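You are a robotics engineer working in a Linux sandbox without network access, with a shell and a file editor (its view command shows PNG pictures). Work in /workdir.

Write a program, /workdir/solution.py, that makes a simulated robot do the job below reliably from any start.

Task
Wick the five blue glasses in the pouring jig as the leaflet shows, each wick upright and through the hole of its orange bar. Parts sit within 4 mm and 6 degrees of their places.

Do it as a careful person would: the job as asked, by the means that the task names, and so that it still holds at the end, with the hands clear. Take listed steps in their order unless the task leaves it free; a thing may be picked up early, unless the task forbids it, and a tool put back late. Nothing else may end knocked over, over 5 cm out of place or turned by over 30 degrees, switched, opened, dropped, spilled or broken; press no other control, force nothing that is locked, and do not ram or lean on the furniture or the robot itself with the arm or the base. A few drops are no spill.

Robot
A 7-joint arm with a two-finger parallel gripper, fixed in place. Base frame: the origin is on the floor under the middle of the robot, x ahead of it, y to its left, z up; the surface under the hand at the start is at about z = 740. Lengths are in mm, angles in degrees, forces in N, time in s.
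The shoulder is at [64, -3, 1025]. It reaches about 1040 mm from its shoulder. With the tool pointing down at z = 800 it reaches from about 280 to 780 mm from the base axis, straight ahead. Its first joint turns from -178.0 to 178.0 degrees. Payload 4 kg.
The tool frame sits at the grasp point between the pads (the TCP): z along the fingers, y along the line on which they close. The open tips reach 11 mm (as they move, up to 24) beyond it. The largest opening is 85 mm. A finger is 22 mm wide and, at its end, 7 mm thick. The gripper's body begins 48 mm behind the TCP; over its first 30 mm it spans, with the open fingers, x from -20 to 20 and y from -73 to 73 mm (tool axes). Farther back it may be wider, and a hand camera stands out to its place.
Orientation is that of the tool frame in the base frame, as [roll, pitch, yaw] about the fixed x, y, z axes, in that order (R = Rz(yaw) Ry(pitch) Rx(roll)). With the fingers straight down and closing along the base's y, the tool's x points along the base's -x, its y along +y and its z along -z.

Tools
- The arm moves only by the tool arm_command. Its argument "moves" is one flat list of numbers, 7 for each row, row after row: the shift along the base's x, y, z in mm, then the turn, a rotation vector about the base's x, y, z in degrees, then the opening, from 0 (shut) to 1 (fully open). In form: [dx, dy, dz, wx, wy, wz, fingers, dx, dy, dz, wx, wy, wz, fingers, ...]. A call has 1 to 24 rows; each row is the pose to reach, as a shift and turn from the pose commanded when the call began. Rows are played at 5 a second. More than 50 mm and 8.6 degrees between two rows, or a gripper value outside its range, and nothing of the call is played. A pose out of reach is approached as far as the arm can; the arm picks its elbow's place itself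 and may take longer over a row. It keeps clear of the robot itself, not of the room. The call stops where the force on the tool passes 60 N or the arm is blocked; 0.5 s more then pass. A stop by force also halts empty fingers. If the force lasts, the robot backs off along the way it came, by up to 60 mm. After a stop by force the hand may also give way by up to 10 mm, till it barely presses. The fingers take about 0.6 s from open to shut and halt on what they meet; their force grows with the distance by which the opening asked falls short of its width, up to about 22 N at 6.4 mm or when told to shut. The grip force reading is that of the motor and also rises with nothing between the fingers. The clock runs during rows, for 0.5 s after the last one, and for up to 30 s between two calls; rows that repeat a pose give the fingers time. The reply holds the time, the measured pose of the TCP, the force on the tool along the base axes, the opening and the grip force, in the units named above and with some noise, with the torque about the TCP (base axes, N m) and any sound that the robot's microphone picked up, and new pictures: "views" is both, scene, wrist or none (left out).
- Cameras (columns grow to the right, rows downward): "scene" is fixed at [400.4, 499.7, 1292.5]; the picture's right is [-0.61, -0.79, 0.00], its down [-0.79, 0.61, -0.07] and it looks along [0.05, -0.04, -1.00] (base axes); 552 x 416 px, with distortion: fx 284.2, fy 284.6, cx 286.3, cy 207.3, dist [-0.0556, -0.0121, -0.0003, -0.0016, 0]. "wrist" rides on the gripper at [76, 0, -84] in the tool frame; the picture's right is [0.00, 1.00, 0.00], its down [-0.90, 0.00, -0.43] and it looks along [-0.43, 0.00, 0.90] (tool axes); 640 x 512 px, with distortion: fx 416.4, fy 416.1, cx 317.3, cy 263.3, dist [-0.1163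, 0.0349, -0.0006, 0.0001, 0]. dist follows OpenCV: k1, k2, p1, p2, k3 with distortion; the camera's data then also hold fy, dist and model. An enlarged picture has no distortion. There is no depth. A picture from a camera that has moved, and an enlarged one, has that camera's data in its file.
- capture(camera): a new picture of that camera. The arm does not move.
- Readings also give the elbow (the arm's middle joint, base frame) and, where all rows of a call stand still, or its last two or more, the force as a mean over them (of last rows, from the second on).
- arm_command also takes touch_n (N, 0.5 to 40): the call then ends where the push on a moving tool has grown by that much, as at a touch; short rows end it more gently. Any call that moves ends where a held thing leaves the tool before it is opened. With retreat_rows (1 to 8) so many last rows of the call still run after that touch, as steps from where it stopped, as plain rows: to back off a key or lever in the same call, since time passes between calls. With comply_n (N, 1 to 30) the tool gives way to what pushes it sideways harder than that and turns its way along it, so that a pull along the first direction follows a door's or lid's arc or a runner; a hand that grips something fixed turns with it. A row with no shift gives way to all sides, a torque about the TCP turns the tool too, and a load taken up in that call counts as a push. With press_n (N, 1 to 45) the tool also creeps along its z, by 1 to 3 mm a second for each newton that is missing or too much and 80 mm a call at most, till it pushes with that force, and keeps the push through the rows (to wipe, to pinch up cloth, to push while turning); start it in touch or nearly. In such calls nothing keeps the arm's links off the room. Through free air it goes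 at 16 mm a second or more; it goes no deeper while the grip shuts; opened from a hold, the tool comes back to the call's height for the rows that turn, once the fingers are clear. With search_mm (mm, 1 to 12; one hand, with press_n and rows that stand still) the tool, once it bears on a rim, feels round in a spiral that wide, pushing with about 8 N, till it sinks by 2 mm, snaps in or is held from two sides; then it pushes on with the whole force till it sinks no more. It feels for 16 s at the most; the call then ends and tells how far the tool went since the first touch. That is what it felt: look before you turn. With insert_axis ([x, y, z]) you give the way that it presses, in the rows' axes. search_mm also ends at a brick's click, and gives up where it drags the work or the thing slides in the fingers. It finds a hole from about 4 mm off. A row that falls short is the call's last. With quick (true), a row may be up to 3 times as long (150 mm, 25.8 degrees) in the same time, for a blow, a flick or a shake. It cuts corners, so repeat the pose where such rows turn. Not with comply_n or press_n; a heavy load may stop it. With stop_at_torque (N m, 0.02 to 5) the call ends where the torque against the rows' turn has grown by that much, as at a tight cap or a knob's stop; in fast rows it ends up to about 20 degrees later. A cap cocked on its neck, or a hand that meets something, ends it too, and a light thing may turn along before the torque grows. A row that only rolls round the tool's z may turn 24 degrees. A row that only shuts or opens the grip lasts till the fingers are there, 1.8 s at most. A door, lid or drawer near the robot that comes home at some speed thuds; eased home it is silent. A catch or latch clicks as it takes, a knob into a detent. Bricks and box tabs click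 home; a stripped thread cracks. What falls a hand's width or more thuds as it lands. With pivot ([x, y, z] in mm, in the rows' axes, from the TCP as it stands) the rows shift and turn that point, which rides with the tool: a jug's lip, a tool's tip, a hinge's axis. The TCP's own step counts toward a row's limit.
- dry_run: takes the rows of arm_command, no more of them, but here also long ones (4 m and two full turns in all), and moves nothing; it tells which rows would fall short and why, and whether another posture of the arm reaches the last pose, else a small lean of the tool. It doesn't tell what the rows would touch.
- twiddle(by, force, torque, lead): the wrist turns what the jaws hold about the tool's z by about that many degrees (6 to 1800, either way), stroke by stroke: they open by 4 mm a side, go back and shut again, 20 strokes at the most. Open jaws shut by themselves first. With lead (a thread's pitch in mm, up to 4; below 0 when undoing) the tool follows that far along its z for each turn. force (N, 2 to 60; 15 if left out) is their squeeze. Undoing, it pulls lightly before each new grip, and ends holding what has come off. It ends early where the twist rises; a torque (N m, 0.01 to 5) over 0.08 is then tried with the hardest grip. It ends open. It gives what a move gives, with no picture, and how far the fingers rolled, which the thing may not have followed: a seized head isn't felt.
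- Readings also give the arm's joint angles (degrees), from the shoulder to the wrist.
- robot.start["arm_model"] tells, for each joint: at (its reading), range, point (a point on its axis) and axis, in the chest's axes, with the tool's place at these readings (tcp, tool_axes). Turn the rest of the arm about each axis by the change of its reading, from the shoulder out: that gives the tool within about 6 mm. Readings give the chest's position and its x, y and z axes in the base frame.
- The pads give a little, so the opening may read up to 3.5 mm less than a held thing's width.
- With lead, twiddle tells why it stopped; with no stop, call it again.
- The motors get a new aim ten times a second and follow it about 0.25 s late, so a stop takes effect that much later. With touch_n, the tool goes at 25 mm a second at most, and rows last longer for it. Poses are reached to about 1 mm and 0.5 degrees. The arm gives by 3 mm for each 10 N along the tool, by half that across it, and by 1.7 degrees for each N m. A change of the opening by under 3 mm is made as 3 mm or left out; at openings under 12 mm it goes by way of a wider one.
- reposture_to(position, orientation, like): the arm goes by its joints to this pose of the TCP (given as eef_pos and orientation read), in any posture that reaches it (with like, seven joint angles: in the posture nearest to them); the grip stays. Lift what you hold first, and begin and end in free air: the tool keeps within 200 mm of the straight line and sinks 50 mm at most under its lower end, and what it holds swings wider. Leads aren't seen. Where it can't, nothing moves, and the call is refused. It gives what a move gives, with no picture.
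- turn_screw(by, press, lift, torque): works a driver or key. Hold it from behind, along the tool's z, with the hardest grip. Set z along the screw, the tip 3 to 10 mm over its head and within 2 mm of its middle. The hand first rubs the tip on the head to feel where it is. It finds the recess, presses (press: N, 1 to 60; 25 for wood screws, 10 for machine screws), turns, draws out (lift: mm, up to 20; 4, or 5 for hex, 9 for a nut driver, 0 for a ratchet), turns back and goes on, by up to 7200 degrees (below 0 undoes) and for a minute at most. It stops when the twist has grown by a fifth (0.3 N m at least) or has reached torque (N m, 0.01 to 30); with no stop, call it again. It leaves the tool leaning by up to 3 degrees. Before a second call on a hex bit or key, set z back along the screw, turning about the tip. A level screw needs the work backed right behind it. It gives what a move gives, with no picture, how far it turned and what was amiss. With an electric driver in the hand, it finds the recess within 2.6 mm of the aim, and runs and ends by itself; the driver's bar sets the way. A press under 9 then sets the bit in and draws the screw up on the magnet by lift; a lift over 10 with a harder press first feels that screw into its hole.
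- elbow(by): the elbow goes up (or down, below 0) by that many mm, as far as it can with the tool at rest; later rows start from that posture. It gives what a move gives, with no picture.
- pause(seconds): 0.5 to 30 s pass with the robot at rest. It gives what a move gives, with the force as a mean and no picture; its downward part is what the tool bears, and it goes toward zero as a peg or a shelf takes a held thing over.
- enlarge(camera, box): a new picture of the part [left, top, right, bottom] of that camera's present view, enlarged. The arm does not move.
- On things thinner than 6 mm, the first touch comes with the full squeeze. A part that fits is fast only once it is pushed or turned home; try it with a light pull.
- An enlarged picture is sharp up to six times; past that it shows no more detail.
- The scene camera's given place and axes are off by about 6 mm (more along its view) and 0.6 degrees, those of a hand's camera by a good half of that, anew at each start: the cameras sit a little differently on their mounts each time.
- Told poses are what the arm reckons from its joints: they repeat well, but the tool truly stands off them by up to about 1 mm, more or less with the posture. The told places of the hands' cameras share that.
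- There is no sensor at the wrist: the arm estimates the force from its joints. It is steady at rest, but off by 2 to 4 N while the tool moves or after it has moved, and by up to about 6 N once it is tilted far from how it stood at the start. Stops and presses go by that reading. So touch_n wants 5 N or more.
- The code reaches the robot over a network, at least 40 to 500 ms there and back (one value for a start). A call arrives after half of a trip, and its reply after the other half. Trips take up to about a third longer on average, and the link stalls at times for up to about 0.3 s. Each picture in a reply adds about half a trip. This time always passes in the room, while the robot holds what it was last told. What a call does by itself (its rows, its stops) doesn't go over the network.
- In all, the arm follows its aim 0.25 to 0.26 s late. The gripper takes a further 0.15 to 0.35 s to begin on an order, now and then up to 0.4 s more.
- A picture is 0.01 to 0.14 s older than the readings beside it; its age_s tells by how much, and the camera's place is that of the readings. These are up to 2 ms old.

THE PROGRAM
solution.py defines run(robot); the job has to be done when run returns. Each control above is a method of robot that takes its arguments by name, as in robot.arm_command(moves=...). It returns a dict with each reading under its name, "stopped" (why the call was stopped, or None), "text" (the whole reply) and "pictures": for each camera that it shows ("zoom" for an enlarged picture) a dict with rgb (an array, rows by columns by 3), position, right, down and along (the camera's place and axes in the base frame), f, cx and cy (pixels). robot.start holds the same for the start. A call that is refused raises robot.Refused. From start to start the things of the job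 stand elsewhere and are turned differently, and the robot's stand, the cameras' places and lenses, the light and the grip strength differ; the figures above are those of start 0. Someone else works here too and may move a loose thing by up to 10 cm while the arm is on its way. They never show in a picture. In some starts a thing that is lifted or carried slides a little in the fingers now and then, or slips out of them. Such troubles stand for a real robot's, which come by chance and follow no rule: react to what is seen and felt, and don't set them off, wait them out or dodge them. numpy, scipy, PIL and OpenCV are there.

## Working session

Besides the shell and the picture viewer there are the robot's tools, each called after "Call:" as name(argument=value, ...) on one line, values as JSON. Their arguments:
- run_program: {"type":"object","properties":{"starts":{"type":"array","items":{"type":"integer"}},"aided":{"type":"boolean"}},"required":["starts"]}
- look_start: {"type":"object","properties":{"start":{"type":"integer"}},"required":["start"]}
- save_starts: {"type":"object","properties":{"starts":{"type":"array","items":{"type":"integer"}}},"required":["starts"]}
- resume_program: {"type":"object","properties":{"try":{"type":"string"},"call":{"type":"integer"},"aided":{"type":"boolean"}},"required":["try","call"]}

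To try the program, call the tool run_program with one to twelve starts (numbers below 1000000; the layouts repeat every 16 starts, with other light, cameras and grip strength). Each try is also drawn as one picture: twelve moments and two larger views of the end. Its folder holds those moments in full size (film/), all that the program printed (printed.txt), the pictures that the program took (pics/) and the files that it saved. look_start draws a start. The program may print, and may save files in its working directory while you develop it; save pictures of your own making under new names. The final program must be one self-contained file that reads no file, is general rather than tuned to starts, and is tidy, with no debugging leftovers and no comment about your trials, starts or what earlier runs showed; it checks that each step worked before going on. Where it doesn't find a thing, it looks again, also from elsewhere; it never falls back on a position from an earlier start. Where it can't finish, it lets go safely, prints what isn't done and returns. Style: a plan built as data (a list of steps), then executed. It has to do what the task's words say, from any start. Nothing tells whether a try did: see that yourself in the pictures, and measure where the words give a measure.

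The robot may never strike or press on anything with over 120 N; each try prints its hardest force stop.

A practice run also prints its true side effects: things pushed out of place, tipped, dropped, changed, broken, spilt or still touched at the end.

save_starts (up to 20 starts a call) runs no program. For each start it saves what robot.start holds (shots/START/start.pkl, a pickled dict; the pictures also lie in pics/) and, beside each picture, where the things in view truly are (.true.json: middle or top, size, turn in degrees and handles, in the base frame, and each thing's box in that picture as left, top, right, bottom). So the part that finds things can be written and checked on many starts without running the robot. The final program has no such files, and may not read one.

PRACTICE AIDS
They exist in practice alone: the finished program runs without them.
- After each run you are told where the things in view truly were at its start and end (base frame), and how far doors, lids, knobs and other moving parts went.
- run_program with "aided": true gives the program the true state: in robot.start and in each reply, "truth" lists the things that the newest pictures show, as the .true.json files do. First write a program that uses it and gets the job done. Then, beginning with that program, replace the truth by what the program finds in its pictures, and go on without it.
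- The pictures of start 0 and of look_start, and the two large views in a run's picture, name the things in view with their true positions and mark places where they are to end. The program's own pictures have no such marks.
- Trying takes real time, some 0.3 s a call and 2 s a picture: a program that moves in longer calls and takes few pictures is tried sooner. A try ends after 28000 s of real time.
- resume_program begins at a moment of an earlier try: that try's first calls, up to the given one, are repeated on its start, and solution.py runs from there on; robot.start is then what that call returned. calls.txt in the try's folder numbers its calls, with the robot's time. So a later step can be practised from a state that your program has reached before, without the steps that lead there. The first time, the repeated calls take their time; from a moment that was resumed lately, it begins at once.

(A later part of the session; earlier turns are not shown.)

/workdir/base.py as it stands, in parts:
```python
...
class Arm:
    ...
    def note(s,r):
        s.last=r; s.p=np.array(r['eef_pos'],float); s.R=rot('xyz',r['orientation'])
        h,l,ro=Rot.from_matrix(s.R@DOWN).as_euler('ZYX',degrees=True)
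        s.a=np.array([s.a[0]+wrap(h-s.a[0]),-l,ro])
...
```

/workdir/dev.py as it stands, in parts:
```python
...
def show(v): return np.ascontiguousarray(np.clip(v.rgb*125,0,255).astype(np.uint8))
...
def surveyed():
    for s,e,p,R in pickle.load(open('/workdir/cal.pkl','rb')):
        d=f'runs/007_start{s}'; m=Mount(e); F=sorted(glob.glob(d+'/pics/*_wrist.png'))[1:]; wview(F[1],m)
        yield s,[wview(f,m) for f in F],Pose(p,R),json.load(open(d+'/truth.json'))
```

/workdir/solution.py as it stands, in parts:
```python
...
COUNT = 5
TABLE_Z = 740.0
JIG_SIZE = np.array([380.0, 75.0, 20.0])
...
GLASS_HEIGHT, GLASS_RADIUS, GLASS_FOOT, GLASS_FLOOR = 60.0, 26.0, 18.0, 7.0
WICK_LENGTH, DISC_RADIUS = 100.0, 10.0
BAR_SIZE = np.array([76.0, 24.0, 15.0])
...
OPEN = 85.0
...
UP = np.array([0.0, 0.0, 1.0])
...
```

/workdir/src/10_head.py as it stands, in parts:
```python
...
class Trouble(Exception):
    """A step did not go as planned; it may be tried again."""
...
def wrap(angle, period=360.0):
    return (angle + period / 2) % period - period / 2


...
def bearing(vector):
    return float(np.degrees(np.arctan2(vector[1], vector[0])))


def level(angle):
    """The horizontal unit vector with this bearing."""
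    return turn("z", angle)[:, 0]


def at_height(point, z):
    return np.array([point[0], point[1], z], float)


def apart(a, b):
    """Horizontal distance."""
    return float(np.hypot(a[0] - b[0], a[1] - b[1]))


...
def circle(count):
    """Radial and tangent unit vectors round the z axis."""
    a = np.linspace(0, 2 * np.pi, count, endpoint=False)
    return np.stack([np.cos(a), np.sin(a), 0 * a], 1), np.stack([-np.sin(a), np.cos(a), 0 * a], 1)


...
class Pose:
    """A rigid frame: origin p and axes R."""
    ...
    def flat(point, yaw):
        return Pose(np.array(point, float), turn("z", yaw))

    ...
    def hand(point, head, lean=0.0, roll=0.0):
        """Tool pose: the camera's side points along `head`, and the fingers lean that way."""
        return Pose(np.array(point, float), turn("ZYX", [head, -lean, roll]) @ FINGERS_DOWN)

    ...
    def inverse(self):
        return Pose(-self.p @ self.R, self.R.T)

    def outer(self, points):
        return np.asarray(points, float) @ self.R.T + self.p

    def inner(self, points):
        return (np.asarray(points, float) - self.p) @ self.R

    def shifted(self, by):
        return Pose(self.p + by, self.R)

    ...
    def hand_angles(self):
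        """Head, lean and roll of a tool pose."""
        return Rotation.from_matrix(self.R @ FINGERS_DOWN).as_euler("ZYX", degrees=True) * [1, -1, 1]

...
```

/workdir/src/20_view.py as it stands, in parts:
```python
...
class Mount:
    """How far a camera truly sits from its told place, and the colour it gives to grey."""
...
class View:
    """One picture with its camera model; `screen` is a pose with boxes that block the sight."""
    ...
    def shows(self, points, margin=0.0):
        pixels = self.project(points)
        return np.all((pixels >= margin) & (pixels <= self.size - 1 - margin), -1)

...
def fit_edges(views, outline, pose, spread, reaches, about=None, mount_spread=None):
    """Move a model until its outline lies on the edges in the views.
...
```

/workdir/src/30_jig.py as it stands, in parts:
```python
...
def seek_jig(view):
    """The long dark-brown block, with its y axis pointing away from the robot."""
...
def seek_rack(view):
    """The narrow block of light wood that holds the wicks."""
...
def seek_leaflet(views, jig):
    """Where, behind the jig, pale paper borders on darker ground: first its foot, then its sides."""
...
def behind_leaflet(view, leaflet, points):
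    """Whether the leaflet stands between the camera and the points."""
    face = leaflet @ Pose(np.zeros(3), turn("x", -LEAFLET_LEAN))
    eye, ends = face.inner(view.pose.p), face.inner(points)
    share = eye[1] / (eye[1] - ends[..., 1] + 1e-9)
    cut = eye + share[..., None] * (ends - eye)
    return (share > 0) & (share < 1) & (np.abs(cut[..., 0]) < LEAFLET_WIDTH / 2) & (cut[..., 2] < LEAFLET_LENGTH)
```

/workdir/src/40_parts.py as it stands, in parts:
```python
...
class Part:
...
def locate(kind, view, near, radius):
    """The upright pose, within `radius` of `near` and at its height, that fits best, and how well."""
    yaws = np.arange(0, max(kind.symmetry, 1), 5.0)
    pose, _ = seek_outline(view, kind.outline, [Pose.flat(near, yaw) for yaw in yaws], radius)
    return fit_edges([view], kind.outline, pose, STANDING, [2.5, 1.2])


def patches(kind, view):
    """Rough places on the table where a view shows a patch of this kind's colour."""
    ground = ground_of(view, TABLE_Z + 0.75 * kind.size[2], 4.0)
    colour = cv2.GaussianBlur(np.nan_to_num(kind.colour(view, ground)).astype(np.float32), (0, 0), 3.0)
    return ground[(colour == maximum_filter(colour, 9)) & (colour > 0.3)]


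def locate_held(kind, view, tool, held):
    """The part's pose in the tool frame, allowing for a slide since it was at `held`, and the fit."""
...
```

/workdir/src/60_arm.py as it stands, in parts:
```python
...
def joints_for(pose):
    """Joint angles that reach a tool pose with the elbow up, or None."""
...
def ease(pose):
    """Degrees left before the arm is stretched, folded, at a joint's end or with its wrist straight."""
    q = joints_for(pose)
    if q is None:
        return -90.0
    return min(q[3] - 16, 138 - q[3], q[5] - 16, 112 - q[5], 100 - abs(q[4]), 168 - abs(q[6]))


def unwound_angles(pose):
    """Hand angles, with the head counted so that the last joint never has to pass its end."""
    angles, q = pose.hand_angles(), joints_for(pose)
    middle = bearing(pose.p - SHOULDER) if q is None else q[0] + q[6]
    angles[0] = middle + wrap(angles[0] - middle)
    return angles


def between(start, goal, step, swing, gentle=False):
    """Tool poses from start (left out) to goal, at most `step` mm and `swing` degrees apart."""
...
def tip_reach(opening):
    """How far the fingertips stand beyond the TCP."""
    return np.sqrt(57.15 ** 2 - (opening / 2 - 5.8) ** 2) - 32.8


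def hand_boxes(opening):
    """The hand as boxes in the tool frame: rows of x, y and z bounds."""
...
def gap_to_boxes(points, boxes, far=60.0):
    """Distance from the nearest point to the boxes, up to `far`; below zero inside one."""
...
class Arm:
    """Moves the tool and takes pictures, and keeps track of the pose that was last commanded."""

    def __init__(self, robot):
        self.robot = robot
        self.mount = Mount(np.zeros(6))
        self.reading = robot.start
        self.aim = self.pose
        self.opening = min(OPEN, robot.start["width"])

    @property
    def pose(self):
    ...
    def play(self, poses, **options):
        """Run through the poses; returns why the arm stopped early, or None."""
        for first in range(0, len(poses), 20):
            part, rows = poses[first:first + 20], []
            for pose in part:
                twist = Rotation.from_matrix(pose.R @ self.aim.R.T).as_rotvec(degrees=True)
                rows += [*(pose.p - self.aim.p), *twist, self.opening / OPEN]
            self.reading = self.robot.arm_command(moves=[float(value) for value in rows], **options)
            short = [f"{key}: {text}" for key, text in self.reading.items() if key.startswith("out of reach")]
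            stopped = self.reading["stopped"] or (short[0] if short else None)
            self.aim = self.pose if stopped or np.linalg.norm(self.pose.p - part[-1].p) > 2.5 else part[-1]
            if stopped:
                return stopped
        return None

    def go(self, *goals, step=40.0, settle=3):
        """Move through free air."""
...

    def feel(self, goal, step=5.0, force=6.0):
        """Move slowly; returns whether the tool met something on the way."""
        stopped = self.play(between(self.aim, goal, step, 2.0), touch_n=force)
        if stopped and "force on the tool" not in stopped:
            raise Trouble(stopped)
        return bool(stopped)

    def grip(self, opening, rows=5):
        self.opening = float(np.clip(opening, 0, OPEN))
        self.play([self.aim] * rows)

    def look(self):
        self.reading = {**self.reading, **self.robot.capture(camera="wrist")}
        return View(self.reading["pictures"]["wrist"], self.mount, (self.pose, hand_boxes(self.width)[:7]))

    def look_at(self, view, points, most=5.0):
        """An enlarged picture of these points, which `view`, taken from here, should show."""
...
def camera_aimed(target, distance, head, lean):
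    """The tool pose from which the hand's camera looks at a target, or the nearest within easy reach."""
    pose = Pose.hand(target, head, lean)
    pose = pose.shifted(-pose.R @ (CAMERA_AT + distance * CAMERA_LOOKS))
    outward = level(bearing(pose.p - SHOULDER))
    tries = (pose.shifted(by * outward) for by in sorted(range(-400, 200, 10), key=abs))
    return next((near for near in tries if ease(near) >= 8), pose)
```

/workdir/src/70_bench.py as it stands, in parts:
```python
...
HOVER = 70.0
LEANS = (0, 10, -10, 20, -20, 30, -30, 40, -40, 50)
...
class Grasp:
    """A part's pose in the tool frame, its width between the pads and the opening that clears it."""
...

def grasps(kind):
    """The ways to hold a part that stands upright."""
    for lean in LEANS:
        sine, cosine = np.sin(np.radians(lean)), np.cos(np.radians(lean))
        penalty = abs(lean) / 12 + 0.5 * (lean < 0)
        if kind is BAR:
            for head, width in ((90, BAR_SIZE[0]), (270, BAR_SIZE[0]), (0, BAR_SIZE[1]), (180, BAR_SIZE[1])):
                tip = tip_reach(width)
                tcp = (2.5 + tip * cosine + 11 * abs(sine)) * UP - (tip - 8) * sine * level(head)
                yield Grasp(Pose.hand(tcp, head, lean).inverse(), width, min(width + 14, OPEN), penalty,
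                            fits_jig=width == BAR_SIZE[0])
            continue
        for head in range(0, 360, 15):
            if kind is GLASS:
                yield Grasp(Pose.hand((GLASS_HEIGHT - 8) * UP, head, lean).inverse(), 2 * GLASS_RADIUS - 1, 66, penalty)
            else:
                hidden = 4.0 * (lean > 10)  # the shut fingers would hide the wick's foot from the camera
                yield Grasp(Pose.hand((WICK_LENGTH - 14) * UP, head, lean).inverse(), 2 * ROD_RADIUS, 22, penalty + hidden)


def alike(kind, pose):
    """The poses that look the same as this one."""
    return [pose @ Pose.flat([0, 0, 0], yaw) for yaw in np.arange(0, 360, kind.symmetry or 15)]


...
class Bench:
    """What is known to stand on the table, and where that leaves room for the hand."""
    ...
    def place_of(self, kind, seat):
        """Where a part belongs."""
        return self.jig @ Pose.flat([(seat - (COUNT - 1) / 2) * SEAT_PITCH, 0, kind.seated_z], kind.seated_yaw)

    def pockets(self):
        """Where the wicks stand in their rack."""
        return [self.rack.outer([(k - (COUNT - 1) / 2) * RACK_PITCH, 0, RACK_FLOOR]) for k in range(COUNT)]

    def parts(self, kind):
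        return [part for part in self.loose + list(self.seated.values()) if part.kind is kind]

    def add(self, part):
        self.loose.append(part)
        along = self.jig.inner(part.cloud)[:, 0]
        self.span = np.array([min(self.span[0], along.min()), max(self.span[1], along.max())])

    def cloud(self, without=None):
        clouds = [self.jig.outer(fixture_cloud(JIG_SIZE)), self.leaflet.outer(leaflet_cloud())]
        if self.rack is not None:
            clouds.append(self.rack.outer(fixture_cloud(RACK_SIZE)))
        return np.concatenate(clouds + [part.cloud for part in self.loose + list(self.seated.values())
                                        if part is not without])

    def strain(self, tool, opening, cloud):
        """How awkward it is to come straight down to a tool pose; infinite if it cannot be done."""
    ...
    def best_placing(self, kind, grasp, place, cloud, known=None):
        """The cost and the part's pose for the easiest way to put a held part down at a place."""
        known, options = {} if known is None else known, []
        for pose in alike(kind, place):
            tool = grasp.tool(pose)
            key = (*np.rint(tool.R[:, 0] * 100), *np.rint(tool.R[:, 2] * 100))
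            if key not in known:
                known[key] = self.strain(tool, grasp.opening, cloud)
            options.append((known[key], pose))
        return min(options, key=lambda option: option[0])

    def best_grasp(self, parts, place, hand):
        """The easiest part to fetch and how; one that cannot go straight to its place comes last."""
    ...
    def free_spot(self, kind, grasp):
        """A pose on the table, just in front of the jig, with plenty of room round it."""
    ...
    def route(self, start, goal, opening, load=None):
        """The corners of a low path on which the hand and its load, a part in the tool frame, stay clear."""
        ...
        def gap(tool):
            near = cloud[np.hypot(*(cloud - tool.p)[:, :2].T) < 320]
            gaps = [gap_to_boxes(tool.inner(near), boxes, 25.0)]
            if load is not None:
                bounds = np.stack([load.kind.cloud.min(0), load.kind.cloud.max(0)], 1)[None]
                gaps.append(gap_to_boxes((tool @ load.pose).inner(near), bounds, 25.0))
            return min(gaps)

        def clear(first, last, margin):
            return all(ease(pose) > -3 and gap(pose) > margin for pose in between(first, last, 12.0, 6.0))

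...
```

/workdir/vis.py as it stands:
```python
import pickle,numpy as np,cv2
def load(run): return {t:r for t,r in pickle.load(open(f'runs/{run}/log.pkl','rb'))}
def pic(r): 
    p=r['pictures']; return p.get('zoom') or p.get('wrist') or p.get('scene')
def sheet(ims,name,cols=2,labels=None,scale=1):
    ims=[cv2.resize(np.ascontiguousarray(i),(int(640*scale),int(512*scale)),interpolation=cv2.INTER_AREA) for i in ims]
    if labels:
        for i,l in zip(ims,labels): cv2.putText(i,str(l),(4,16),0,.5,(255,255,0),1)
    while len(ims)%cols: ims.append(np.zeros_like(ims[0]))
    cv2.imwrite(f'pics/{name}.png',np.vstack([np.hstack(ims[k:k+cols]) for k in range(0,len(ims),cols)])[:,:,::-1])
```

```bash
cd /workdir && python - <<'E'
s=open('/workdir/src/70_bench.py').read()
a=s.index('        def clear(first, last, margin):')
s=s[:a]+'''        def clear(pose):
            margin = min(20, *(least + 0.3 * apart(pose.p, end.p) for least, end in ends))
            return ease(pose) > -3 and gap(pose) > margin

        ends = [(min(gap(end) - 2, 8), end) for end in (start, goal)]
        middle, angles = (start.p + goal.p) / 2, (unwound_angles(start) + unwound_angles(goal)) / 2
        options = itertools.product((0, 25, 50, 80, 120, 170, 230), (0, 50, 100, 160, -60), (1, 0))
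        for rise, detour, leaning in sorted(options, key=lambda o: o[0] + 0.8 * abs(o[1]) + 40 * (1 - o[2])):
            z = max(start.p[2], goal.p[2]) + rise
            way = [Pose(at_height(start.p, z), start.R)] if z > start.p[2] + 3 else []
            if detour or not leaning:
                way.append(Pose.hand(at_height(middle - detour * self.jig.R[:, 1], z), *(angles * [1, leaning, leaning])))
            way += [Pose(at_height(goal.p, z), goal.R), goal] if z > goal.p[2] + 3 else [goal]
            if all(clear(pose) for one, other in zip([start] + way, way) for pose in between(one, other, 12.0, 6.0)):
                return way
        raise Trouble("found no clear path")
'''
open('/workdir/src/70_bench.py','w').write(s)
E
cat > src/80_job.py <<'E'


# ---------------------------------------------------------------- the job

SAFE_Z = TABLE_Z + 322
SURVEY = ((-280, -40), (0, -40), (300, -40), (-380, -120), (380, -120), (-170, -130), (170, -130),
          (-330, 90), (330, 90))
SHIFT_ALLOWED, TURN_ALLOWED = 3.0, 4.5


class Job:
    """The things that the plan's steps ask of the robot."""

    def __init__(self, robot):
        self.robot, self.arm = robot, Arm(robot)
        self.bench = None
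        self.part = self.grasp = None

    # -------- moving

    def travel(self, goal):
        load = self.part and Part(self.part.kind, self.grasp.held)
        way = self.bench.route(self.arm.aim, goal, self.arm.opening, load)
        self.arm.go(*way, step=30.0 if load else 42.0)

    def rise(self, by):
        """Straight up, as far as the arm's reach allows."""
        heights = (self.arm.aim.shifted(height * UP) for height in np.arange(by, 0, -10.0))
        self.arm.go(next((pose for pose in heights if ease(pose) > 0), self.arm.aim), step=15.0)

    def lower(self, goal, step):
        """Down to the goal, or until something bears the tool; returns by how much it stayed above."""
        for _ in range(4):
            before = self.arm.aim.p[2]
            if not self.arm.feel(goal, step) or self.arm.bears():
                break
        return self.arm.pose.p[2] - goal.p[2]

    def close_up(self, view, part, slack):
        return self.arm.look_at(view, np.concatenate([part.cloud + slack * way for way in circle(4)[0]]))

    # -------- looking

    def find_jig(self):
        """Find the jig and the leaflet, and measure on the jig how the hand's camera is mounted."""
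        arm = self.arm
        arm.go(Pose(at_height(arm.aim.p, max(SAFE_Z, arm.aim.p[2])), arm.aim.R))
        jig, score = seek_jig(View(self.robot.start["pictures"]["scene"], Mount(np.zeros(6))))
        sweep = [bearing(arm.aim.p) + by for by in (0, -30, 30, -60, 60, -90, -120)]
        while True:
            if score > 0.45:
                arm.go(self.overlook(jig, 0, -40))
                views = [arm.look()]
                jig, score = seek_jig(views[0])
                if score > 0.72:
                    break
            if not sweep:
                raise Trouble("cannot find the jig")
            head = sweep.pop(0)
            arm.go(camera_aimed(at_height(600 * level(head), TABLE_Z), 430, head, 25))
            jig, score = seek_jig(arm.look())
        for along in (300, -280):
            arm.go(self.overlook(jig, along, -40))
            views.append(arm.look())
        arm.mount.error = np.zeros(6)
        jig = self.calibrate(views, jig)
        self.bench = Bench(jig, seek_leaflet(views, jig)[0])
        self.take_stock(views)
        for along, head in ((-130, 180), (130, 0)):
            self.travel(camera_aimed(jig.outer([along, -10, JIG_SIZE[2]]), 235, jig.yaw + head, 0))
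            views.append(arm.look())
        self.bench.jig = self.calibrate(views, jig)
        self.take_stock(views)

    def calibrate(self, views, jig):
        jig, share = fit_edges(views, jig_outline, jig, [10, 10, 0.01, 0.01, 0.01, 3], [12, 6, 3, 1.5, 1],
                               mount_spread=[3, 3, 6, 0.35, 0.35, 0.35])
        if share < 0.6:
            raise Trouble("the jig's outline does not fit the pictures")
        return Pose.flat(at_height(jig.p, TABLE_Z), jig.yaw)

    @staticmethod
    def overlook(jig, along, back):
        return camera_aimed(jig.outer([along, back, 0]), 430, jig.yaw + 90, 25)

    def take_stock(self, views):
        """List anew the loose parts that these views show."""
        bench = self.bench
        leaflet, score = seek_leaflet(views, bench.jig)
        if score > 0.5:
            bench.leaflet = leaflet
        if bench.rack is None:
            rack, score = max((seek_rack(view) for view in views[:3]), key=lambda found: found[1])
            if score > 0.62:
                bench.rack = rack
        if bench.rack is not None:
            bench.rack, _ = fit_edges(views, rack_outline, bench.rack, STANDING, [5, 2.5, 1.5])
        bench.loose = []
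        for kind in (GLASS, WICK, BAR):
            found = [sighting for view in views for sighting in self.sightings(kind, view)]
            for pose, share in sorted(found, key=lambda sighting: -sighting[1]):
                if (share > 0.45 and len(bench.parts(kind)) < COUNT
                        and all(apart(pose.p, other.pose.p) > 0.85 * kind.size[1] for other in bench.parts(kind))):
                    bench.add(Part(kind, pose))

    def sightings(self, kind, view):
        bench = self.bench
        if kind is WICK:
            spots, radius = [] if bench.rack is None else [spot for spot in bench.pockets() if view.shows(spot, 12)], 4
        else:
            spots, radius = [at_height(spot, TABLE_Z) for spot in patches(kind, view)
                             if not behind_leaflet(view, bench.leaflet, spot)], 28
        found = [locate(kind, view, spot, radius) for spot in spots]
        return [(pose, share) for pose, share in found
                if np.any(np.abs(bench.jig.inner(pose.p)[:2]) > JIG_SIZE[:2] / 2 + 5)]

    def survey(self):
        """Look over the table from more and more places, until all the parts are accounted for."""
        views = []
        self.arm.grip(OPEN, rows=1)
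        for along, back in SURVEY:
            self.travel(self.overlook(self.bench.jig, along, back))
            views.append(self.arm.look())
            if len(views) >= 3:
                self.take_stock(views)
                if self.all_known():
                    return

    def all_known(self):
        return all(len(self.bench.parts(kind)) == COUNT for kind in (GLASS, WICK, BAR))

    def find_parts(self):
        if not self.all_known():
            self.survey()

    def sight(self, part, radius):
        """Where a part truly stands, from a close look; None if it is not about where it was."""
        view = self.close_up(self.arm.look(), part, radius + 4)
        pose, share = locate(part.kind, view, part.pose.p, radius)
        note("sight", part.kind.name, pose, share)
        if share < 0.6:
            return None
        return min(alike(part.kind, pose), key=lambda twin: abs(wrap(twin.yaw - part.pose.yaw)))

    def check_hold(self):
        """Make sure that the part is in the hand, and measure how it sits there."""
        arm, kind = self.arm, self.part.kind
        if abs(arm.width - self.grasp.width) > 4.5 or arm.width < 1.2:
            raise Trouble(f"the {kind.name} is not in the hand")
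        view = self.close_up(arm.look(), Part(kind, arm.pose @ self.grasp.held), 14)
        held, share = locate_held(kind, view, arm.pose, self.grasp.held)
        note("held", kind.name, self.grasp.held.inverse() @ held, share)
        if share > 0.5:
            self.grasp.held = held

    # -------- handling

    def fetch(self, kind, place):
        """Take the handiest loose part of this kind."""
        arm, bench = self.arm, self.bench
        for _ in range(4):
            part, grasp = bench.best_grasp([part for part in bench.loose if part.kind is kind], place, arm.aim)
            if part is None:
                self.survey()
                raise Trouble(f"no {kind.name} can be reached")
            arm.opening = grasp.opening
            self.travel(grasp.tool(part.pose).shifted(HOVER * UP))
            pose = self.sight(part, 12)
            if pose is None:
                self.survey()
                continue
            still = apart(pose.p, part.pose.p) < 6 and abs(wrap(pose.yaw - part.pose.yaw)) < 8
            part.pose = pose
            if still:
                break
        else:
            raise Trouble(f"the {kind.name} is not where it was seen")
        tool = grasp.tool(part.pose)
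        arm.go(tool.shifted(HOVER * UP), settle=0)
        if self.lower(tool, 5.0) > 2:
            raise Trouble(f"the fingers met something on the way to a {kind.name}")
        arm.grip(0 if kind is WICK else grasp.width - 10)
        note("grip", kind.name, arm.pose, arm.width)
        if abs(arm.width - grasp.width) > 4.5 or arm.width < 1.2:
            arm.grip(grasp.opening)
            raise Trouble(f"the fingers did not close on the {kind.name}")
        bench.loose.remove(part)
        self.part, self.grasp = part, grasp
        self.rise(HOVER)
        self.check_hold()

    def put(self, place):
        """Set the held part down at a place, let go and draw back; returns the part."""
        arm, bench, part, grasp = self.arm, self.bench, self.part, self.grasp
        cost, place = bench.best_placing(part.kind, grasp, place, bench.cloud())
        if not np.isfinite(cost):
            raise Trouble(f"there is no room to put the {part.kind.name} down")
        self.travel(grasp.tool(place).shifted(HOVER * UP))
        self.check_hold()
        tool = grasp.tool(place)
        arm.go(tool.shifted(HOVER * UP), settle=1)
        high = self.lower(tool.shifted(8 * UP), 5.0)
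        if high < 2:
            high = self.lower(tool.shifted(-7 * UP), 1.5) - 7
        note("put", part.kind.name, arm.pose @ grasp.held, high)
        if high > 5:
            raise Trouble(f"the {part.kind.name} met something above its place")
        arm.grip(grasp.opening)
        part.pose, self.part, self.grasp = place, None, None
        bench.loose.append(part)
        self.rise(HOVER)
        return part

    def park(self):
        spot = self.bench.free_spot(self.part.kind, self.grasp)
        if spot is None:
            raise Trouble(f"there is no room to park the {self.part.kind.name}")
        self.put(spot)

    def seat(self, kind, seat):
        """Bring a part to its place at one of the jig's seats."""
        bench, place = self.bench, self.bench.place_of(kind, seat)
        while self.part is None or not self.can_place(place):
            if self.part is not None:
                self.park()
            self.fetch(kind, place)
        part = self.put(place)
        bench.loose.remove(part)
        bench.seated[kind, seat] = part
        self.inspect(kind, seat)

    def can_place(self, place):
        cost, _ = self.bench.best_placing(self.part.kind, self.grasp, place, self.bench.cloud())
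        return self.grasp.fits_jig and np.isfinite(cost)

    def inspect(self, kind, seat):
        """Check that a part sits as it should; one that does not counts as loose again."""
        bench, place = self.bench, self.bench.place_of(kind, seat)
        part = bench.seated[kind, seat]
        head = bench.jig.yaw + min((0, 180), key=lambda head: abs(wrap(bench.jig.yaw + head - self.arm.aim.hand_angles()[0])))
        self.travel(camera_aimed(bench.place_of(WICK, seat).p, 270, head, 12))
        view = self.close_up(self.arm.look(), Part(GLASS, bench.place_of(GLASS, seat)), 25)
        pose, share = locate(kind, view, place.p, 10)
        rod = fit_edges([view], rod_outline, bench.place_of(WICK, seat), [2, 2, 0.01, 1.5, 1.5, 0.01], [3, 1.2])
        note("inspect", kind.name, place.inverse() @ pose, share, place.inverse() @ rod[0], rod[1])
        if share > 0.5:
            part.pose = pose

    def recover(self):
        """Get the hand up into free air after a mishap, and find out whether it still holds its part."""
        arm = self.arm
        arm.grip(arm.opening, rows=3)
        if self.part is not None and (abs(arm.width - self.grasp.width) > 4.5 or arm.width < 1.2):
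            self.part = self.grasp = None
        if arm.aim.p[2] < TABLE_Z + 160:
            self.rise(HOVER)
        if self.part is None and self.bench is not None:
            self.survey()

    def withdraw(self):
        """End with an empty hand, well above the work."""
        if self.part is not None:
            self.park()
        self.travel(self.overlook(self.bench.jig, 0, -100))
E
cat > src/90_run.py <<'E'


# ---------------------------------------------------------------- the plan

@dataclass
class Step:
    title: str
    action: Callable
    arguments: tuple = ()
    tries: int = 4


PLAN = [
    Step("find the jig", Job.find_jig, tries=2),
    Step("find the parts", Job.find_parts),
    *[Step(f"{kind.name} at seat {seat + 1}", Job.seat, (kind, seat))
      for kind in (GLASS, WICK, BAR) for seat in reversed(range(COUNT))],
    Step("take the hand away", Job.withdraw),
]


def attempt(job, step):
    for _ in range(step.tries):
        try:
            step.action(job, *step.arguments)
            return True
        except Trouble as trouble:
            print(f"{step.title}: {trouble}")
            job.recover()
    return False


def run(robot):
    job = Job(robot)
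    for number, step in enumerate(PLAN):
        if not attempt(job, step):
            print("Not done:", "; ".join(step.title for step in PLAN[number:]))
            return
    print("Done.")
E
python - <<'E'
s=open('/workdir/src/60_arm.py').read()
s=s.replace('''    def grip(self, opening, rows=5):''','''    def bears(self):
        """Whether something pushes the resting tool up."""
        self.reading = self.robot.pause(seconds=0.5)
        return self.reading["wrist_force"][2] - self.free_force > 3.0

    def grip(self, opening, rows=5):''')
s=s.replace('''        stopped = self.play(between(self.aim, goal, step, 2.0), touch_n=force)''','''        stopped = self.play(between(self.aim, goal, step, 2.0), touch_n=force)''')
s=s.replace('''        if stopped:
            raise Trouble(stopped)

    def feel''','''        if stopped:
            raise Trouble(stopped)
        self.free_force = self.reading["wrist_force"][2]

    def feel''')
s=s.replace('''        self.opening = min(OPEN, robot.start["width"])
''','''        self.opening = min(OPEN, robot.start["width"])
        self.free_force = 0.0
''')
open('/workdir/src/60_arm.py','w').write(s)
E
cat runs/006_start2/printed.txt | cut -c1-330 | head -24
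```

```text
STOP stopped in row 10: the force on the tool changed by as much as was asked; the commanded pose now lies on the row's line, as far along as the tool got [400.1, 200.0, 764.0] [1.3, -0.6, 2.4]
table 6.4 [400.1, 200.0, 764.0] [179.8, 0.1, 135.1] [1.3, -0.6, 2.4] 0.0 24.2 [25.3, 38.2, -6.9, 116.5, 10.0, 25.7, 95.3]
    7.9 [400.1, 200.0, 764.0] [179.8, 0.1, 135.1] [1.2, -0.6, 2.2] 0.0 24.1 [25.4, 38.2, -6.9, 116.5, 10.0, 25.7, 95.3]
STOP stopped in row 6: the force on the tool changed by as much as was asked; the commanded pose now lies on the row's line, as far along as the tool got [519.3, 351.0, 783.9] [0.5, -0.4, 2.4]
jigtop 14.6 [519.3, 351.0, 783.9] [179.6, 0.2, 135.1] [0.5, -0.4, 2.4] 0.0 23.9 [33.0, 51.8, -8.1, 76.6, 8.3, 51.7, 92.0]
    16.1 [519.4, 351.1, 783.9] [179.6, 0.2, 135.1] [0.5, -0.3, 2.0] 0.0 23.8 [33.0, 51.8, -8.1, 76.6, 8.3, 51.7, 92.0]
STOP stopped in row 8: the force on the tool changed by as much as was asked; the commanded pose now lies on the row's line, as far along as the tool got [492.6, 377.5, 770.4] [0.2, -0.3, 2.1]
seat 22.3 [492.6, 377.5, 770.4] [180.0, 0.2, 134.9] [0.2, -0.3, 2.1] 0.0 24.4 [36.7, 52.9, -8.2, 77.4, 8.8, 50.4, 87.6]
    23.8 [492.7, 377.6, 770.4] [180.0, 0.2, 134.9] [0.5, 0.0, 1.5] 0.0 24.2 [36.8, 52.9, -8.2, 77.4, 8.8, 50.4, 87.6]
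STOP stopped in row 9: the force on the tool changed by as much as was asked; the commanded pose now lies on the row's line, as far along as the tool got [519.2, 182.2, 779.1] [1.1, -0.6, 0.6]
bar 31.1 [519.2, 182.2, 779.1] [-179.9, 0.0, 135.0] [1.1, -0.6, 0.6] 0.0 23.9 [15.3, 44.5, -9.8, 95.6, 10.6, 40.9, 104.7]
    32.6 [519.2, 182.2, 779.0] [-179.9, 0.0, 135.1] [1.0, -0.3, 0.4] 0.0 23.9 [15.3, 44.5, -9.8, 95.6, 10.6, 40.9, 104.7]
grip 42.2 [289.9, 523.4, 796.7] [-179.8, -0.1, 134.8] [-0.4, -0.3, 0.2] 49.3 29.8 [60.1, 50.7, -11.2, 76.9, 10.6, 53.6, 61.2]
44.7 [290.2, 523.5, 866.1] [-179.8, -0.1, 134.8] [-0.5, -0.7, -2.9] 49.3 30.5 [59.6, 45.5, -12.5, 73.2, 9.8, 62.5, 61.9] ([289.0, 524.0, 840.0], -11.0, 0, [810.0, 870.0])
51.1 [493.0, 377.4, 822.7] [-179.7, -0.1, 134.9] [-0.4, -0.6, -0.9] 49.3 29.1 [34.5, 49.1, -12.3, 74.9, 10.8, 57.5, 86.4] ([492.0, 378.0, 796.0], -11.0, 0, [766.0, 827.0])
STOP stopped in row 16: the force on the tool changed by as much as was asked; the commanded pose now lies on the row's line, as far along as the tool got [493.0, 377.1, 802.7] [1.1, -0.8, 1.9]
glass 56.5 [493.0, 377.1, 802.7] [179.8, 0.2, 134.9] [1.1, -0.8, 1.9] 49.3 30.0 [34.7, 50.3, -12.0, 76.6, 11.6, 54.1, 85.7]
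    58.0 [493.0, 377.1, 802.7] [179.8, 0.2, 134.9] [1.3, -0.9, 1.7] 49.3 30.0 [34.7, 50.3, -12.0, 76.5, 11.6, 54.1, 85.7]
([492.0, 378.0, 776.0], -11.0, 0, [746.0, 806.0])
grip 77.9 [622.6, 85.4, 835.0] [-179.8, 0.0, -59.9] [0.2, -0.1, 0.6] 2.5 23.9 [25.5, 49.0, 32.4, 77.5, -27.6, 61.1, -48.7]
80.6 [622.5, 85.6, 924.8] [179.7, 0.1, -60.0] [0.7, -0.7, -0.9] 2.5 23.8 [25.7, 43.5, 34.3, 70.1, -23.7, 73.6, -52.2] ([622.0, 85.0, 884.0], -44.0, 0, [834.0, 934.0])
86.1 [492.9, 377.4, 925.2] [180.0, 0.1, -45.2] [-0.4, -1.1, -0.2] 2.5 24.0 [56.7, 43.5, 31.8, 69.1, -22.4, 73.3, -70.9] ([493.0, 377.0, 884.0], -28.0, 0, [834.0, 934.0])
STOP stopped in row 15: the force on the tool changed by as much as was asked; the commanded pose now lies on the row's line, as far along as the tool got [491.9, 377.7, 844.0] [1.1, -0.2, 0.6]
wick 93.2 [491.9, 377.7, 844.0] [180.0, 0.1, -45.2] [1.1, -0.2, 0.6] 2.5 24.7 [56.2, 48.4, 29.4, 75.5, -24.7, 62.4, -68.9]
```

```bash
cd /workdir && python - <<'E'
s=open('/workdir/src/60_arm.py').read()
a=s.index('    def bears(self)'); b=s.index('    def grip(self')
s=s[:a]+s[b:]
s=s.replace('''        self.free_force = self.reading["wrist_force"][2]
''','').replace('''        self.free_force = 0.0
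''','')
a=s.index('    def feel(self'); b=s.index('    def grip(self')
s=s[:a]+'''    def rise(self, by):
        """Straight up, as far as the arm's reach allows."""
        goals = (self.aim.shifted(height * UP) for height in np.arange(by, 0, -10.0))
        self.go(next((goal for goal in goals if ease(goal) > 0), self.aim), step=15.0)

    def lower(self, goal, step, near=2.0):
        """Down to the goal, or until the tool meets something; returns by how much it stayed above.

        The force reading wavers on the move, so a touch that is not `near` the goal is felt for twice.
        """
        while True:
            before = self.pose.p[2]
            stopped = self.play(between(self.aim, goal, step, 2.0), touch_n=6.0)
            if stopped and "force on the tool" not in stopped:
                raise Trouble(stopped)
            above = self.pose.p[2] - goal.p[2]
            if not stopped or above < near or before - self.pose.p[2] < 1.5:
                return above
            step = min(step, 2.5)

'''+s[b:]
open('/workdir/src/60_arm.py','w').write(s)
s=open('/workdir/src/80_job.py').read()
a=s.index('    def rise(self'); b=s.index('    def close_up')
s=s[:a]+s[b:]
s=s.replace('self.rise(','arm.rise(').replace('self.lower(','arm.lower(').replace("tool.shifted(-7 * UP), 1.5) - 7","tool.shifted(-7 * UP), 1.5, near=9.5) - 7")
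open('/workdir/src/80_job.py','w').write(s)
E
cat > devtail.py <<'E'


# ---- development log (not part of the final program)
import time as _time, json as _json, traceback as _tb
_S = {"t": 0, "n": 0, "truth": [], "f": None}
def _fmt(a):
    if isinstance(a, Pose):
        return "[%.1f %.1f %.1f|%.1f %.1f %.1f]" % (*a.p, *Rotation.from_matrix(a.R).as_euler("xyz", degrees=True))
    return "%.2f" % a if isinstance(a, (float, np.floating)) else str(a)
def note(*a):
    if _S["f"]:
        _S["f"].write("#%d t%.0f " % (_S["n"], _S["t"]) + " ".join(map(_fmt, a)) + "\n"); _S["f"].flush()
class _Spy:
    def __init__(s, r): s.r = r; s.start = r.start; s.Refused = r.Refused; s.log = open("truth.log", "w")
    def __getattr__(s, name):
        def call(**k):
            r = getattr(s.r, name)(**k); _S["n"] += 1; _S["t"] = r.get("t", _S["t"])
            if r.get("stopped") and "as much as was asked" not in r["stopped"]: note("STOP", r["stopped"])
            extra = {q: r[q] for q in r if "sound" in q or "heard" in q}
            if extra: note("SOUND", extra)
            s.log.write(_json.dumps([_S["n"], name, _S["t"], r.get("eef_pos"), r.get("orientation"), r.get("width"), r.get("wrist_force"), r.get("joint angles"), r.get("stopped"), r.get("truth") if name in ("capture", "enlarge") else None]) + "\n"); s.log.flush()
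            return r
        return call
_run, _print = run, print
def print(*a): note("PRINT", *a); _print(*a)
def run(robot):
    _S["f"] = open("notes.txt", "w"); t = _time.time()
    try: _run(_Spy(robot))
    except Exception: note(_tb.format_exc()); raise
    finally: note("real time", _time.time() - t, "cpu", _time.process_time())
E
cat > build.sh <<'E'
#!/bin/bash
cd /workdir
if [ "$1" = final ]; then cat src/*.py | grep -v '^ *note(' > solution.py; else cat src/*.py devtail.py > solution.py; fi
python -c "import ast;ast.parse(open('/workdir/solution.py').read())" && wc -l solution.py
E
chmod +x build.sh; ./build.sh
echo 'def note(*a): pass' >> dev.py
cat > t11.py <<'E'
from dev import *
import time,sys
for s,V,jig,T in surveyed():
    t0=time.time(); job=Job.__new__(Job); job.bench=b=Bench(jig,seek_leaflet(V,jig)[0]); job.take_stock([V[1],V[2],V[0]])
    print('start',s,[len(b.parts(k)) for k in (GLASS,WICK,BAR)],b.span,round(time.time()-t0,1))
    hand=Job.overlook(jig,0,-40)
    for kind in (GLASS,WICK,BAR):
        o=[]
        for seat in reversed(range(5)):
            place=b.place_of(kind,seat); t0=time.time()
            part,g=b.best_grasp([p for p in b.loose if p.kind is kind],place,hand)
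            if part is None: o.append('NONE'); continue
            tool=g.tool(part.pose); c0=b.strain(tool,g.opening,b.cloud(part)); w0=b.route(hand,tool.shifted(HOVER*UP),g.opening); b.loose.remove(part)
            c,pl=b.best_placing(kind,g,place,b.cloud()); a=tool.hand_angles(); a2=g.tool(pl).hand_angles()
            if np.isfinite(c) and g.fits_jig:
                hand=g.tool(pl).shifted(HOVER*UP); w=b.route(tool.shifted(HOVER*UP),hand,g.opening,Part(kind,g.held)); top=max(q.p[2] for q in w)-tool.p[2]
                o.append('l%d h%d>%d c%.1f/%.1f up%d n%d'%(round(a[1]),wrap(a[0]-jig.yaw),wrap(a2[0]-jig.yaw),c0,c,top,len(w)))
            else: o.append('PARK l%d w%d c%.1f %s'%(round(a[1]),g.width,c0,b.free_spot(kind,g) is not None))
            b.seated[kind,seat]=Part(kind,place)
        print('  ',kind.name,' | '.join(o),round(time.time()-t0,1))
E
python t11.py
```

```text
1248 solution.py
start 0 [5, 5, 5] [-445.32  420.96] 6.0
   glass l0 h96>-60 c2.1/2.1 up76 n2 | l0 h59>30 c1.9/2.1 up76 n2 | l0 h25>0 c1.8/2.1 up76 n2 | l-20 h-9>-179 c2.4/2.2 up76 n3 | l20 h140>30 c3.1/2.4 up76 n3 0.4
   wick l0 h78>30 c2.0/3.6 up104 n3 | l0 h75>30 c2.1/3.5 up129 n3 | l0 h79>30 c2.1/3.5 up129 n3 | l0 h76>149 c2.7/3.5 up159 n3 | l10 h82>15 c2.1/3.6 up129 n3 0.5
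   bar l-10 h27>-179 c2.5/3.5 up130 n2 | l0 h156>-180 c2.4/3.1 up130 n2 | l0 h-170>-180 c2.0/3.1 up155 n3 | l0 h130>0 c6.3/3.1 up155 n3 | NONE 0.2
start 1 [5, 5, 5] [-397.85  309.53] 6.1
   glass l0 h94>-75 c2.4/2.2 up76 n2 | l0 h-51>-45 c2.7/2.4 up76 n2 | l0 h-45>30 c3.5/2.1 up76 n2 | l0 h34>-15 c2.0/2.2 up76 n2 | l-10 h3>15 c2.8/2.2 up76 n2 0.4
   wick l10 h85>0 c7.1/3.6 up104 n3 | l10 h79>-15 c7.4/3.6 up129 n3 | l10 h70>149 c8.1/3.6 up129 n3 | l-30 h-157>164 c5.3/3.5 up129 n3 | l-30 h-97>-14 c7.2/3.5 up159 n3 0.5
   bar l-30 h-11>179 c1.9/5.8 up155 n3 | l10 h146>0 c1.9/2.9 up210 n4 | l0 h91>0 c6.3/3.1 up155 n3 | l0 h-89>-180 c6.1/3.2 up155 n3 | l-10 h-111>0 c6.7/2.8 up155 n3 0.2
start 3 [4, 5, 5] [-403.91  310.28] 6.4
   glass l0 h94>29 c2.8/2.3 up76 n2 | l0 h33>-30 c2.2/2.1 up76 n2 | l0 h38>-15 c2.2/2.0 up76 n2 | l-20 h-15>150 c2.6/2.4 up76 n3 | NONE 0.0
   wick l10 h78>90 c7.1/3.6 up104 n3 | l10 h81>0 c7.3/3.5 up129 n3 | l10 h68>0 c8.1/3.6 up129 n3 | l-30 h-159>-179 c5.0/3.5 up129 n3 | l-30 h-157>-15 c3.8/1.8 up104 n4 0.4
   bar l0 h53>0 c2.9/3.5 up155 n3 | l0 h21>0 c3.8/3.2 up130 n2 | l0 h63>0 c4.6/3.1 up155 n3 | l0 h-35>0 c3.8/3.1 up155 n3 | PARK l40 w24 c9.5 True 0.2
start 5 [5, 5, 5] [-404.51  310.09] 6.2Traceback (most recent call last):
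  File "/workdir/t11.py", line 13, in <module>
    tool=g.tool(part.pose); c0=b.strain(tool,g.opening,b.cloud(part)); w0=b.route(hand,tool.shifted(HOVER*UP),g.opening); b.loose.remove(part)
                                                                          ~~~~~~~^^^^^^^^^^^^^^^^^^^^^^^^^^^^^^^^^^^^^^^
  File "/workdir/src/70_bench.py", line 173, in route
    raise Trouble("found no clear path")
dev.Trouble: found no clear path
```

```bash
cd /workdir && python - <<'E'
s=open('/workdir/src/70_bench.py').read()
s=s.replace("options = itertools.product((0, 25, 50, 80, 120, 170, 230), (0, 50, 100, 160, -60), (1, 0))","options = itertools.product((0, 20, 40, 60, 80, 105, 135, 170, 230), (0, 50, 100, 160, -60), (1, 0))")
s=s.replace("z = max(start.p[2], goal.p[2]) + rise","z = min(start.p[2], goal.p[2]) + rise")
s=s.replace('''                way.append(Pose.hand(at_height(middle - detour * self.jig.R[:, 1], z), *(angles * [1, leaning, leaning])))''','''                via = at_height(middle - detour * self.jig.R[:, 1], max(z, middle[2]))
                way.append(Pose.hand(via, *(angles * [1, leaning, leaning])))''')
a=s.index('def grasps(kind)'); b=s.index('def alike')
s=s[:a]+'''def bar_grasps(lean):
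    """By its ends, as it must go into the jig, or by its sides; off its middle where room is short."""
    sine, cosine = np.sin(np.radians(lean)), np.cos(np.radians(lean))
    for heads, width, offsets in (((90, 270), BAR_SIZE[0], (0, 4, -4, 8, -8)),
                                  ((0, 180), BAR_SIZE[1], (0, 10, -10, 20, -20))):
        tip = tip_reach(width)
        for head, offset in itertools.product(heads, offsets):
            tcp = (2.5 + tip * cosine + 11 * abs(sine)) * UP + (offset - (tip - 8) * sine) * level(head)
            yield Grasp(Pose.hand(tcp, head, lean).inverse(), width, min(width + 10, OPEN),
                        3 * abs(offset) / max(offsets), fits_jig=width == BAR_SIZE[0])


def glass_grasps(lean):
    for head in range(0, 360, 15):
        yield Grasp(Pose.hand((GLASS_HEIGHT - 8) * UP, head, lean).inverse(), 2 * GLASS_RADIUS - 1, 66.0)


def wick_grasps(lean):
    """Near its top. Leaning forward, the shut fingers hide the wick's foot from the camera."""
    for head in range(0, 360, 15):
        yield Grasp(Pose.hand((WICK_LENGTH - 14) * UP, head, lean).inverse(), 2 * ROD_RADIUS, 22.0, 4.0 * (lean > 10))


def grasps(kind):
    """The ways to hold a part that stands upright."""
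    for lean in LEANS:
        for grasp in {GLASS: glass_grasps, WICK: wick_grasps, BAR: bar_grasps}[kind](lean):
            grasp.penalty += abs(lean) / 12 + 0.5 * (lean < 0)
            yield grasp


'''+s[b:]
s=s.replace("key = (*np.rint(tool.R[:, 0] * 100), *np.rint(tool.R[:, 2] * 100))","key = (*np.rint(tool.p), *np.rint(tool.R[:, 0] * 100), *np.rint(tool.R[:, 2] * 100))")
open('/workdir/src/70_bench.py','w').write(s)
E
python t11.py
```

```text
start 0 [5, 5, 5] [-445.32  420.96] 6.2
   glass l0 h96>-60 c2.1/2.1 up76 n1 | l0 h59>30 c1.9/2.1 up90 n3 | l0 h25>0 c1.8/2.1 up76 n1 | l-20 h-9>-179 c2.4/2.2 up76 n2 | l20 h140>30 c3.1/2.4 up76 n2 0.5
   wick l0 h78>30 c2.0/3.6 up90 n3 | l0 h75>30 c2.1/3.5 up90 n4 | l0 h79>30 c2.1/3.5 up130 n3 | l0 h76>149 c2.7/3.5 up150 n3 | l10 h82>15 c2.1/3.6 up130 n3 0.5
   bar l-10 h27>-179 c2.5/3.5 up130 n2 | l0 h156>-180 c2.4/3.1 up130 n2 | l0 h-170>-180 c2.0/3.1 up150 n3 | l0 h130>0 c6.3/3.1 up150 n3 | l10 h74>0 c8.3/2.6 up150 n3 1.0
start 1 [5, 5, 5] [-397.85  309.53] 6.3
   glass l0 h94>-75 c2.4/2.2 up76 n1 | l0 h-51>-45 c2.7/2.4 up76 n1 | l0 h-45>30 c3.5/2.1 up76 n1 | l0 h34>-15 c2.0/2.2 up76 n1 | l-10 h3>15 c2.8/2.2 up76 n1 0.5
   wick l10 h85>0 c7.1/3.6 up90 n3 | l10 h79>-15 c7.4/3.6 up90 n4 | l10 h70>149 c8.1/3.6 up130 n3 | l-30 h-157>164 c5.3/3.5 up130 n3 | l-30 h-97>-14 c7.2/3.5 up150 n3 0.5
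   bar l-30 h-11>179 c1.9/5.8 up150 n3 | l10 h146>0 c1.9/2.9 up205 n4 | l0 h91>0 c6.3/3.1 up150 n3 | l0 h-89>-180 c6.1/3.2 up150 n3 | l-10 h-111>0 c6.7/2.8 up150 n3 0.9
start 3 [4, 5, 5] [-403.91  310.28] 6.1
   glass l0 h94>29 c2.8/2.3 up76 n1 | l0 h33>-30 c2.2/2.1 up76 n1 | l0 h38>-15 c2.2/2.0 up76 n1 | l-20 h-15>150 c2.6/2.4 up76 n2 | NONE 0.0
   wick l10 h78>90 c7.1/3.6 up90 n3 | l10 h81>0 c7.3/3.5 up90 n4 | l10 h68>0 c8.1/3.6 up130 n3 | l-30 h-159>-179 c5.0/3.5 up130 n3 | l-30 h-157>-15 c3.8/1.8 up90 n4 0.4
   bar l0 h53>0 c2.9/3.5 up150 n3 | l0 h21>0 c3.8/3.2 up130 n2 | l0 h63>0 c4.6/3.1 up150 n3 | l0 h-35>0 c3.8/3.1 up150 n3 | PARK l40 w24 c9.5 True 0.5
start 5 [5, 5, 5] [-404.51  310.09] 6.1Traceback (most recent call last):
  File "/workdir/t11.py", line 13, in <module>
    tool=g.tool(part.pose); c0=b.strain(tool,g.opening,b.cloud(part)); w0=b.route(hand,tool.shifted(HOVER*UP),g.opening); b.loose.remove(part)
                                                                          ~~~~~~~^^^^^^^^^^^^^^^^^^^^^^^^^^^^^^^^^^^^^^^
  File "/workdir/src/70_bench.py", line 185, in route
    raise Trouble("found no clear path")
dev.Trouble: found no clear path
```

```bash
cd /workdir && cat > t12.py <<'E'
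from dev import *
s,V,jig,T=[x for x in surveyed() if x[0]==5][0]
job=Job.__new__(Job); job.bench=b=Bench(jig,seek_leaflet(V,jig)[0]); job.take_stock([V[1],V[2],V[0]])
hand=Job.overlook(jig,0,-40)
for kind in (GLASS,WICK,BAR):
  for seat in reversed(range(5)):
    place=b.place_of(kind,seat)
    part,g=b.best_grasp([p for p in b.loose if p.kind is kind],place,hand); goal=g.tool(part.pose).shifted(HOVER*UP)
    try: b.route(hand,goal,g.opening)
    except Trouble:
        print(kind.name,seat,hand.p,unwound_angles(hand),goal.p,unwound_angles(goal))
        for p in between(hand,goal,40,20): print(p.p,round(ease(p)),joints_for(p),round(gap_to_boxes(p.inner(b.cloud()),hand_boxes(g.opening))))
        raise SystemExit
    b.loose.remove(part); c,pl=b.best_placing(kind,g,place,b.cloud()); hand=g.tool(pl).shifted(HOVER*UP); b.seated[kind,seat]=Part(kind,place)
E
python t12.py
```

```text
glass 1 [ 614.17 -129.54  868.2 ] [-105.04  -20.      0.  ] [723.92 111.18 862.  ] [ 95.28 -10.    -0.  ]
[ 624.15 -107.66  867.63] 39 [-20.12  50.08   0.    65.34 -18.29  73.21 -60.06] 21
[634.13 -85.77 867.07] 31 [-16.08  53.94   0.    56.86 -14.53  80.79 -48.73] 8
[644.1  -63.89 866.51] 25 [-11.84  57.52   0.    48.91 -10.68  87.27 -36.77] -12
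[654.08 -42.01 865.94] 20 [ -7.55  60.64   0.    41.94  -6.75  92.35 -24.04] -23
[664.06 -20.12 865.38] 16 [ -3.35  63.05   0.    36.48  -2.83  95.66 -10.54] -19
[674.04   1.76 864.82] 15 [ 0.62 64.52  0.   33.1   0.91 96.9   3.6 ] -12
[684.01  23.65 864.25] 16 [ 4.26 64.95  0.   32.03  4.24 95.98 18.14] -20
[693.99  45.53 863.69] 17 [ 7.47 64.48  0.   32.96  6.93 93.24 32.92] -23
[703.97  67.41 863.13] 19 [10.19 63.5   0.   35.04  8.85 89.33 47.95] -10
[713.95  89.3  862.56] 21 [12.38 62.42  0.   37.35  9.89 85.01 63.42] 5
[723.92 111.18 862.  ] 23 [14.03 61.62  0.   39.07 10.01 80.99 79.53] 16
```

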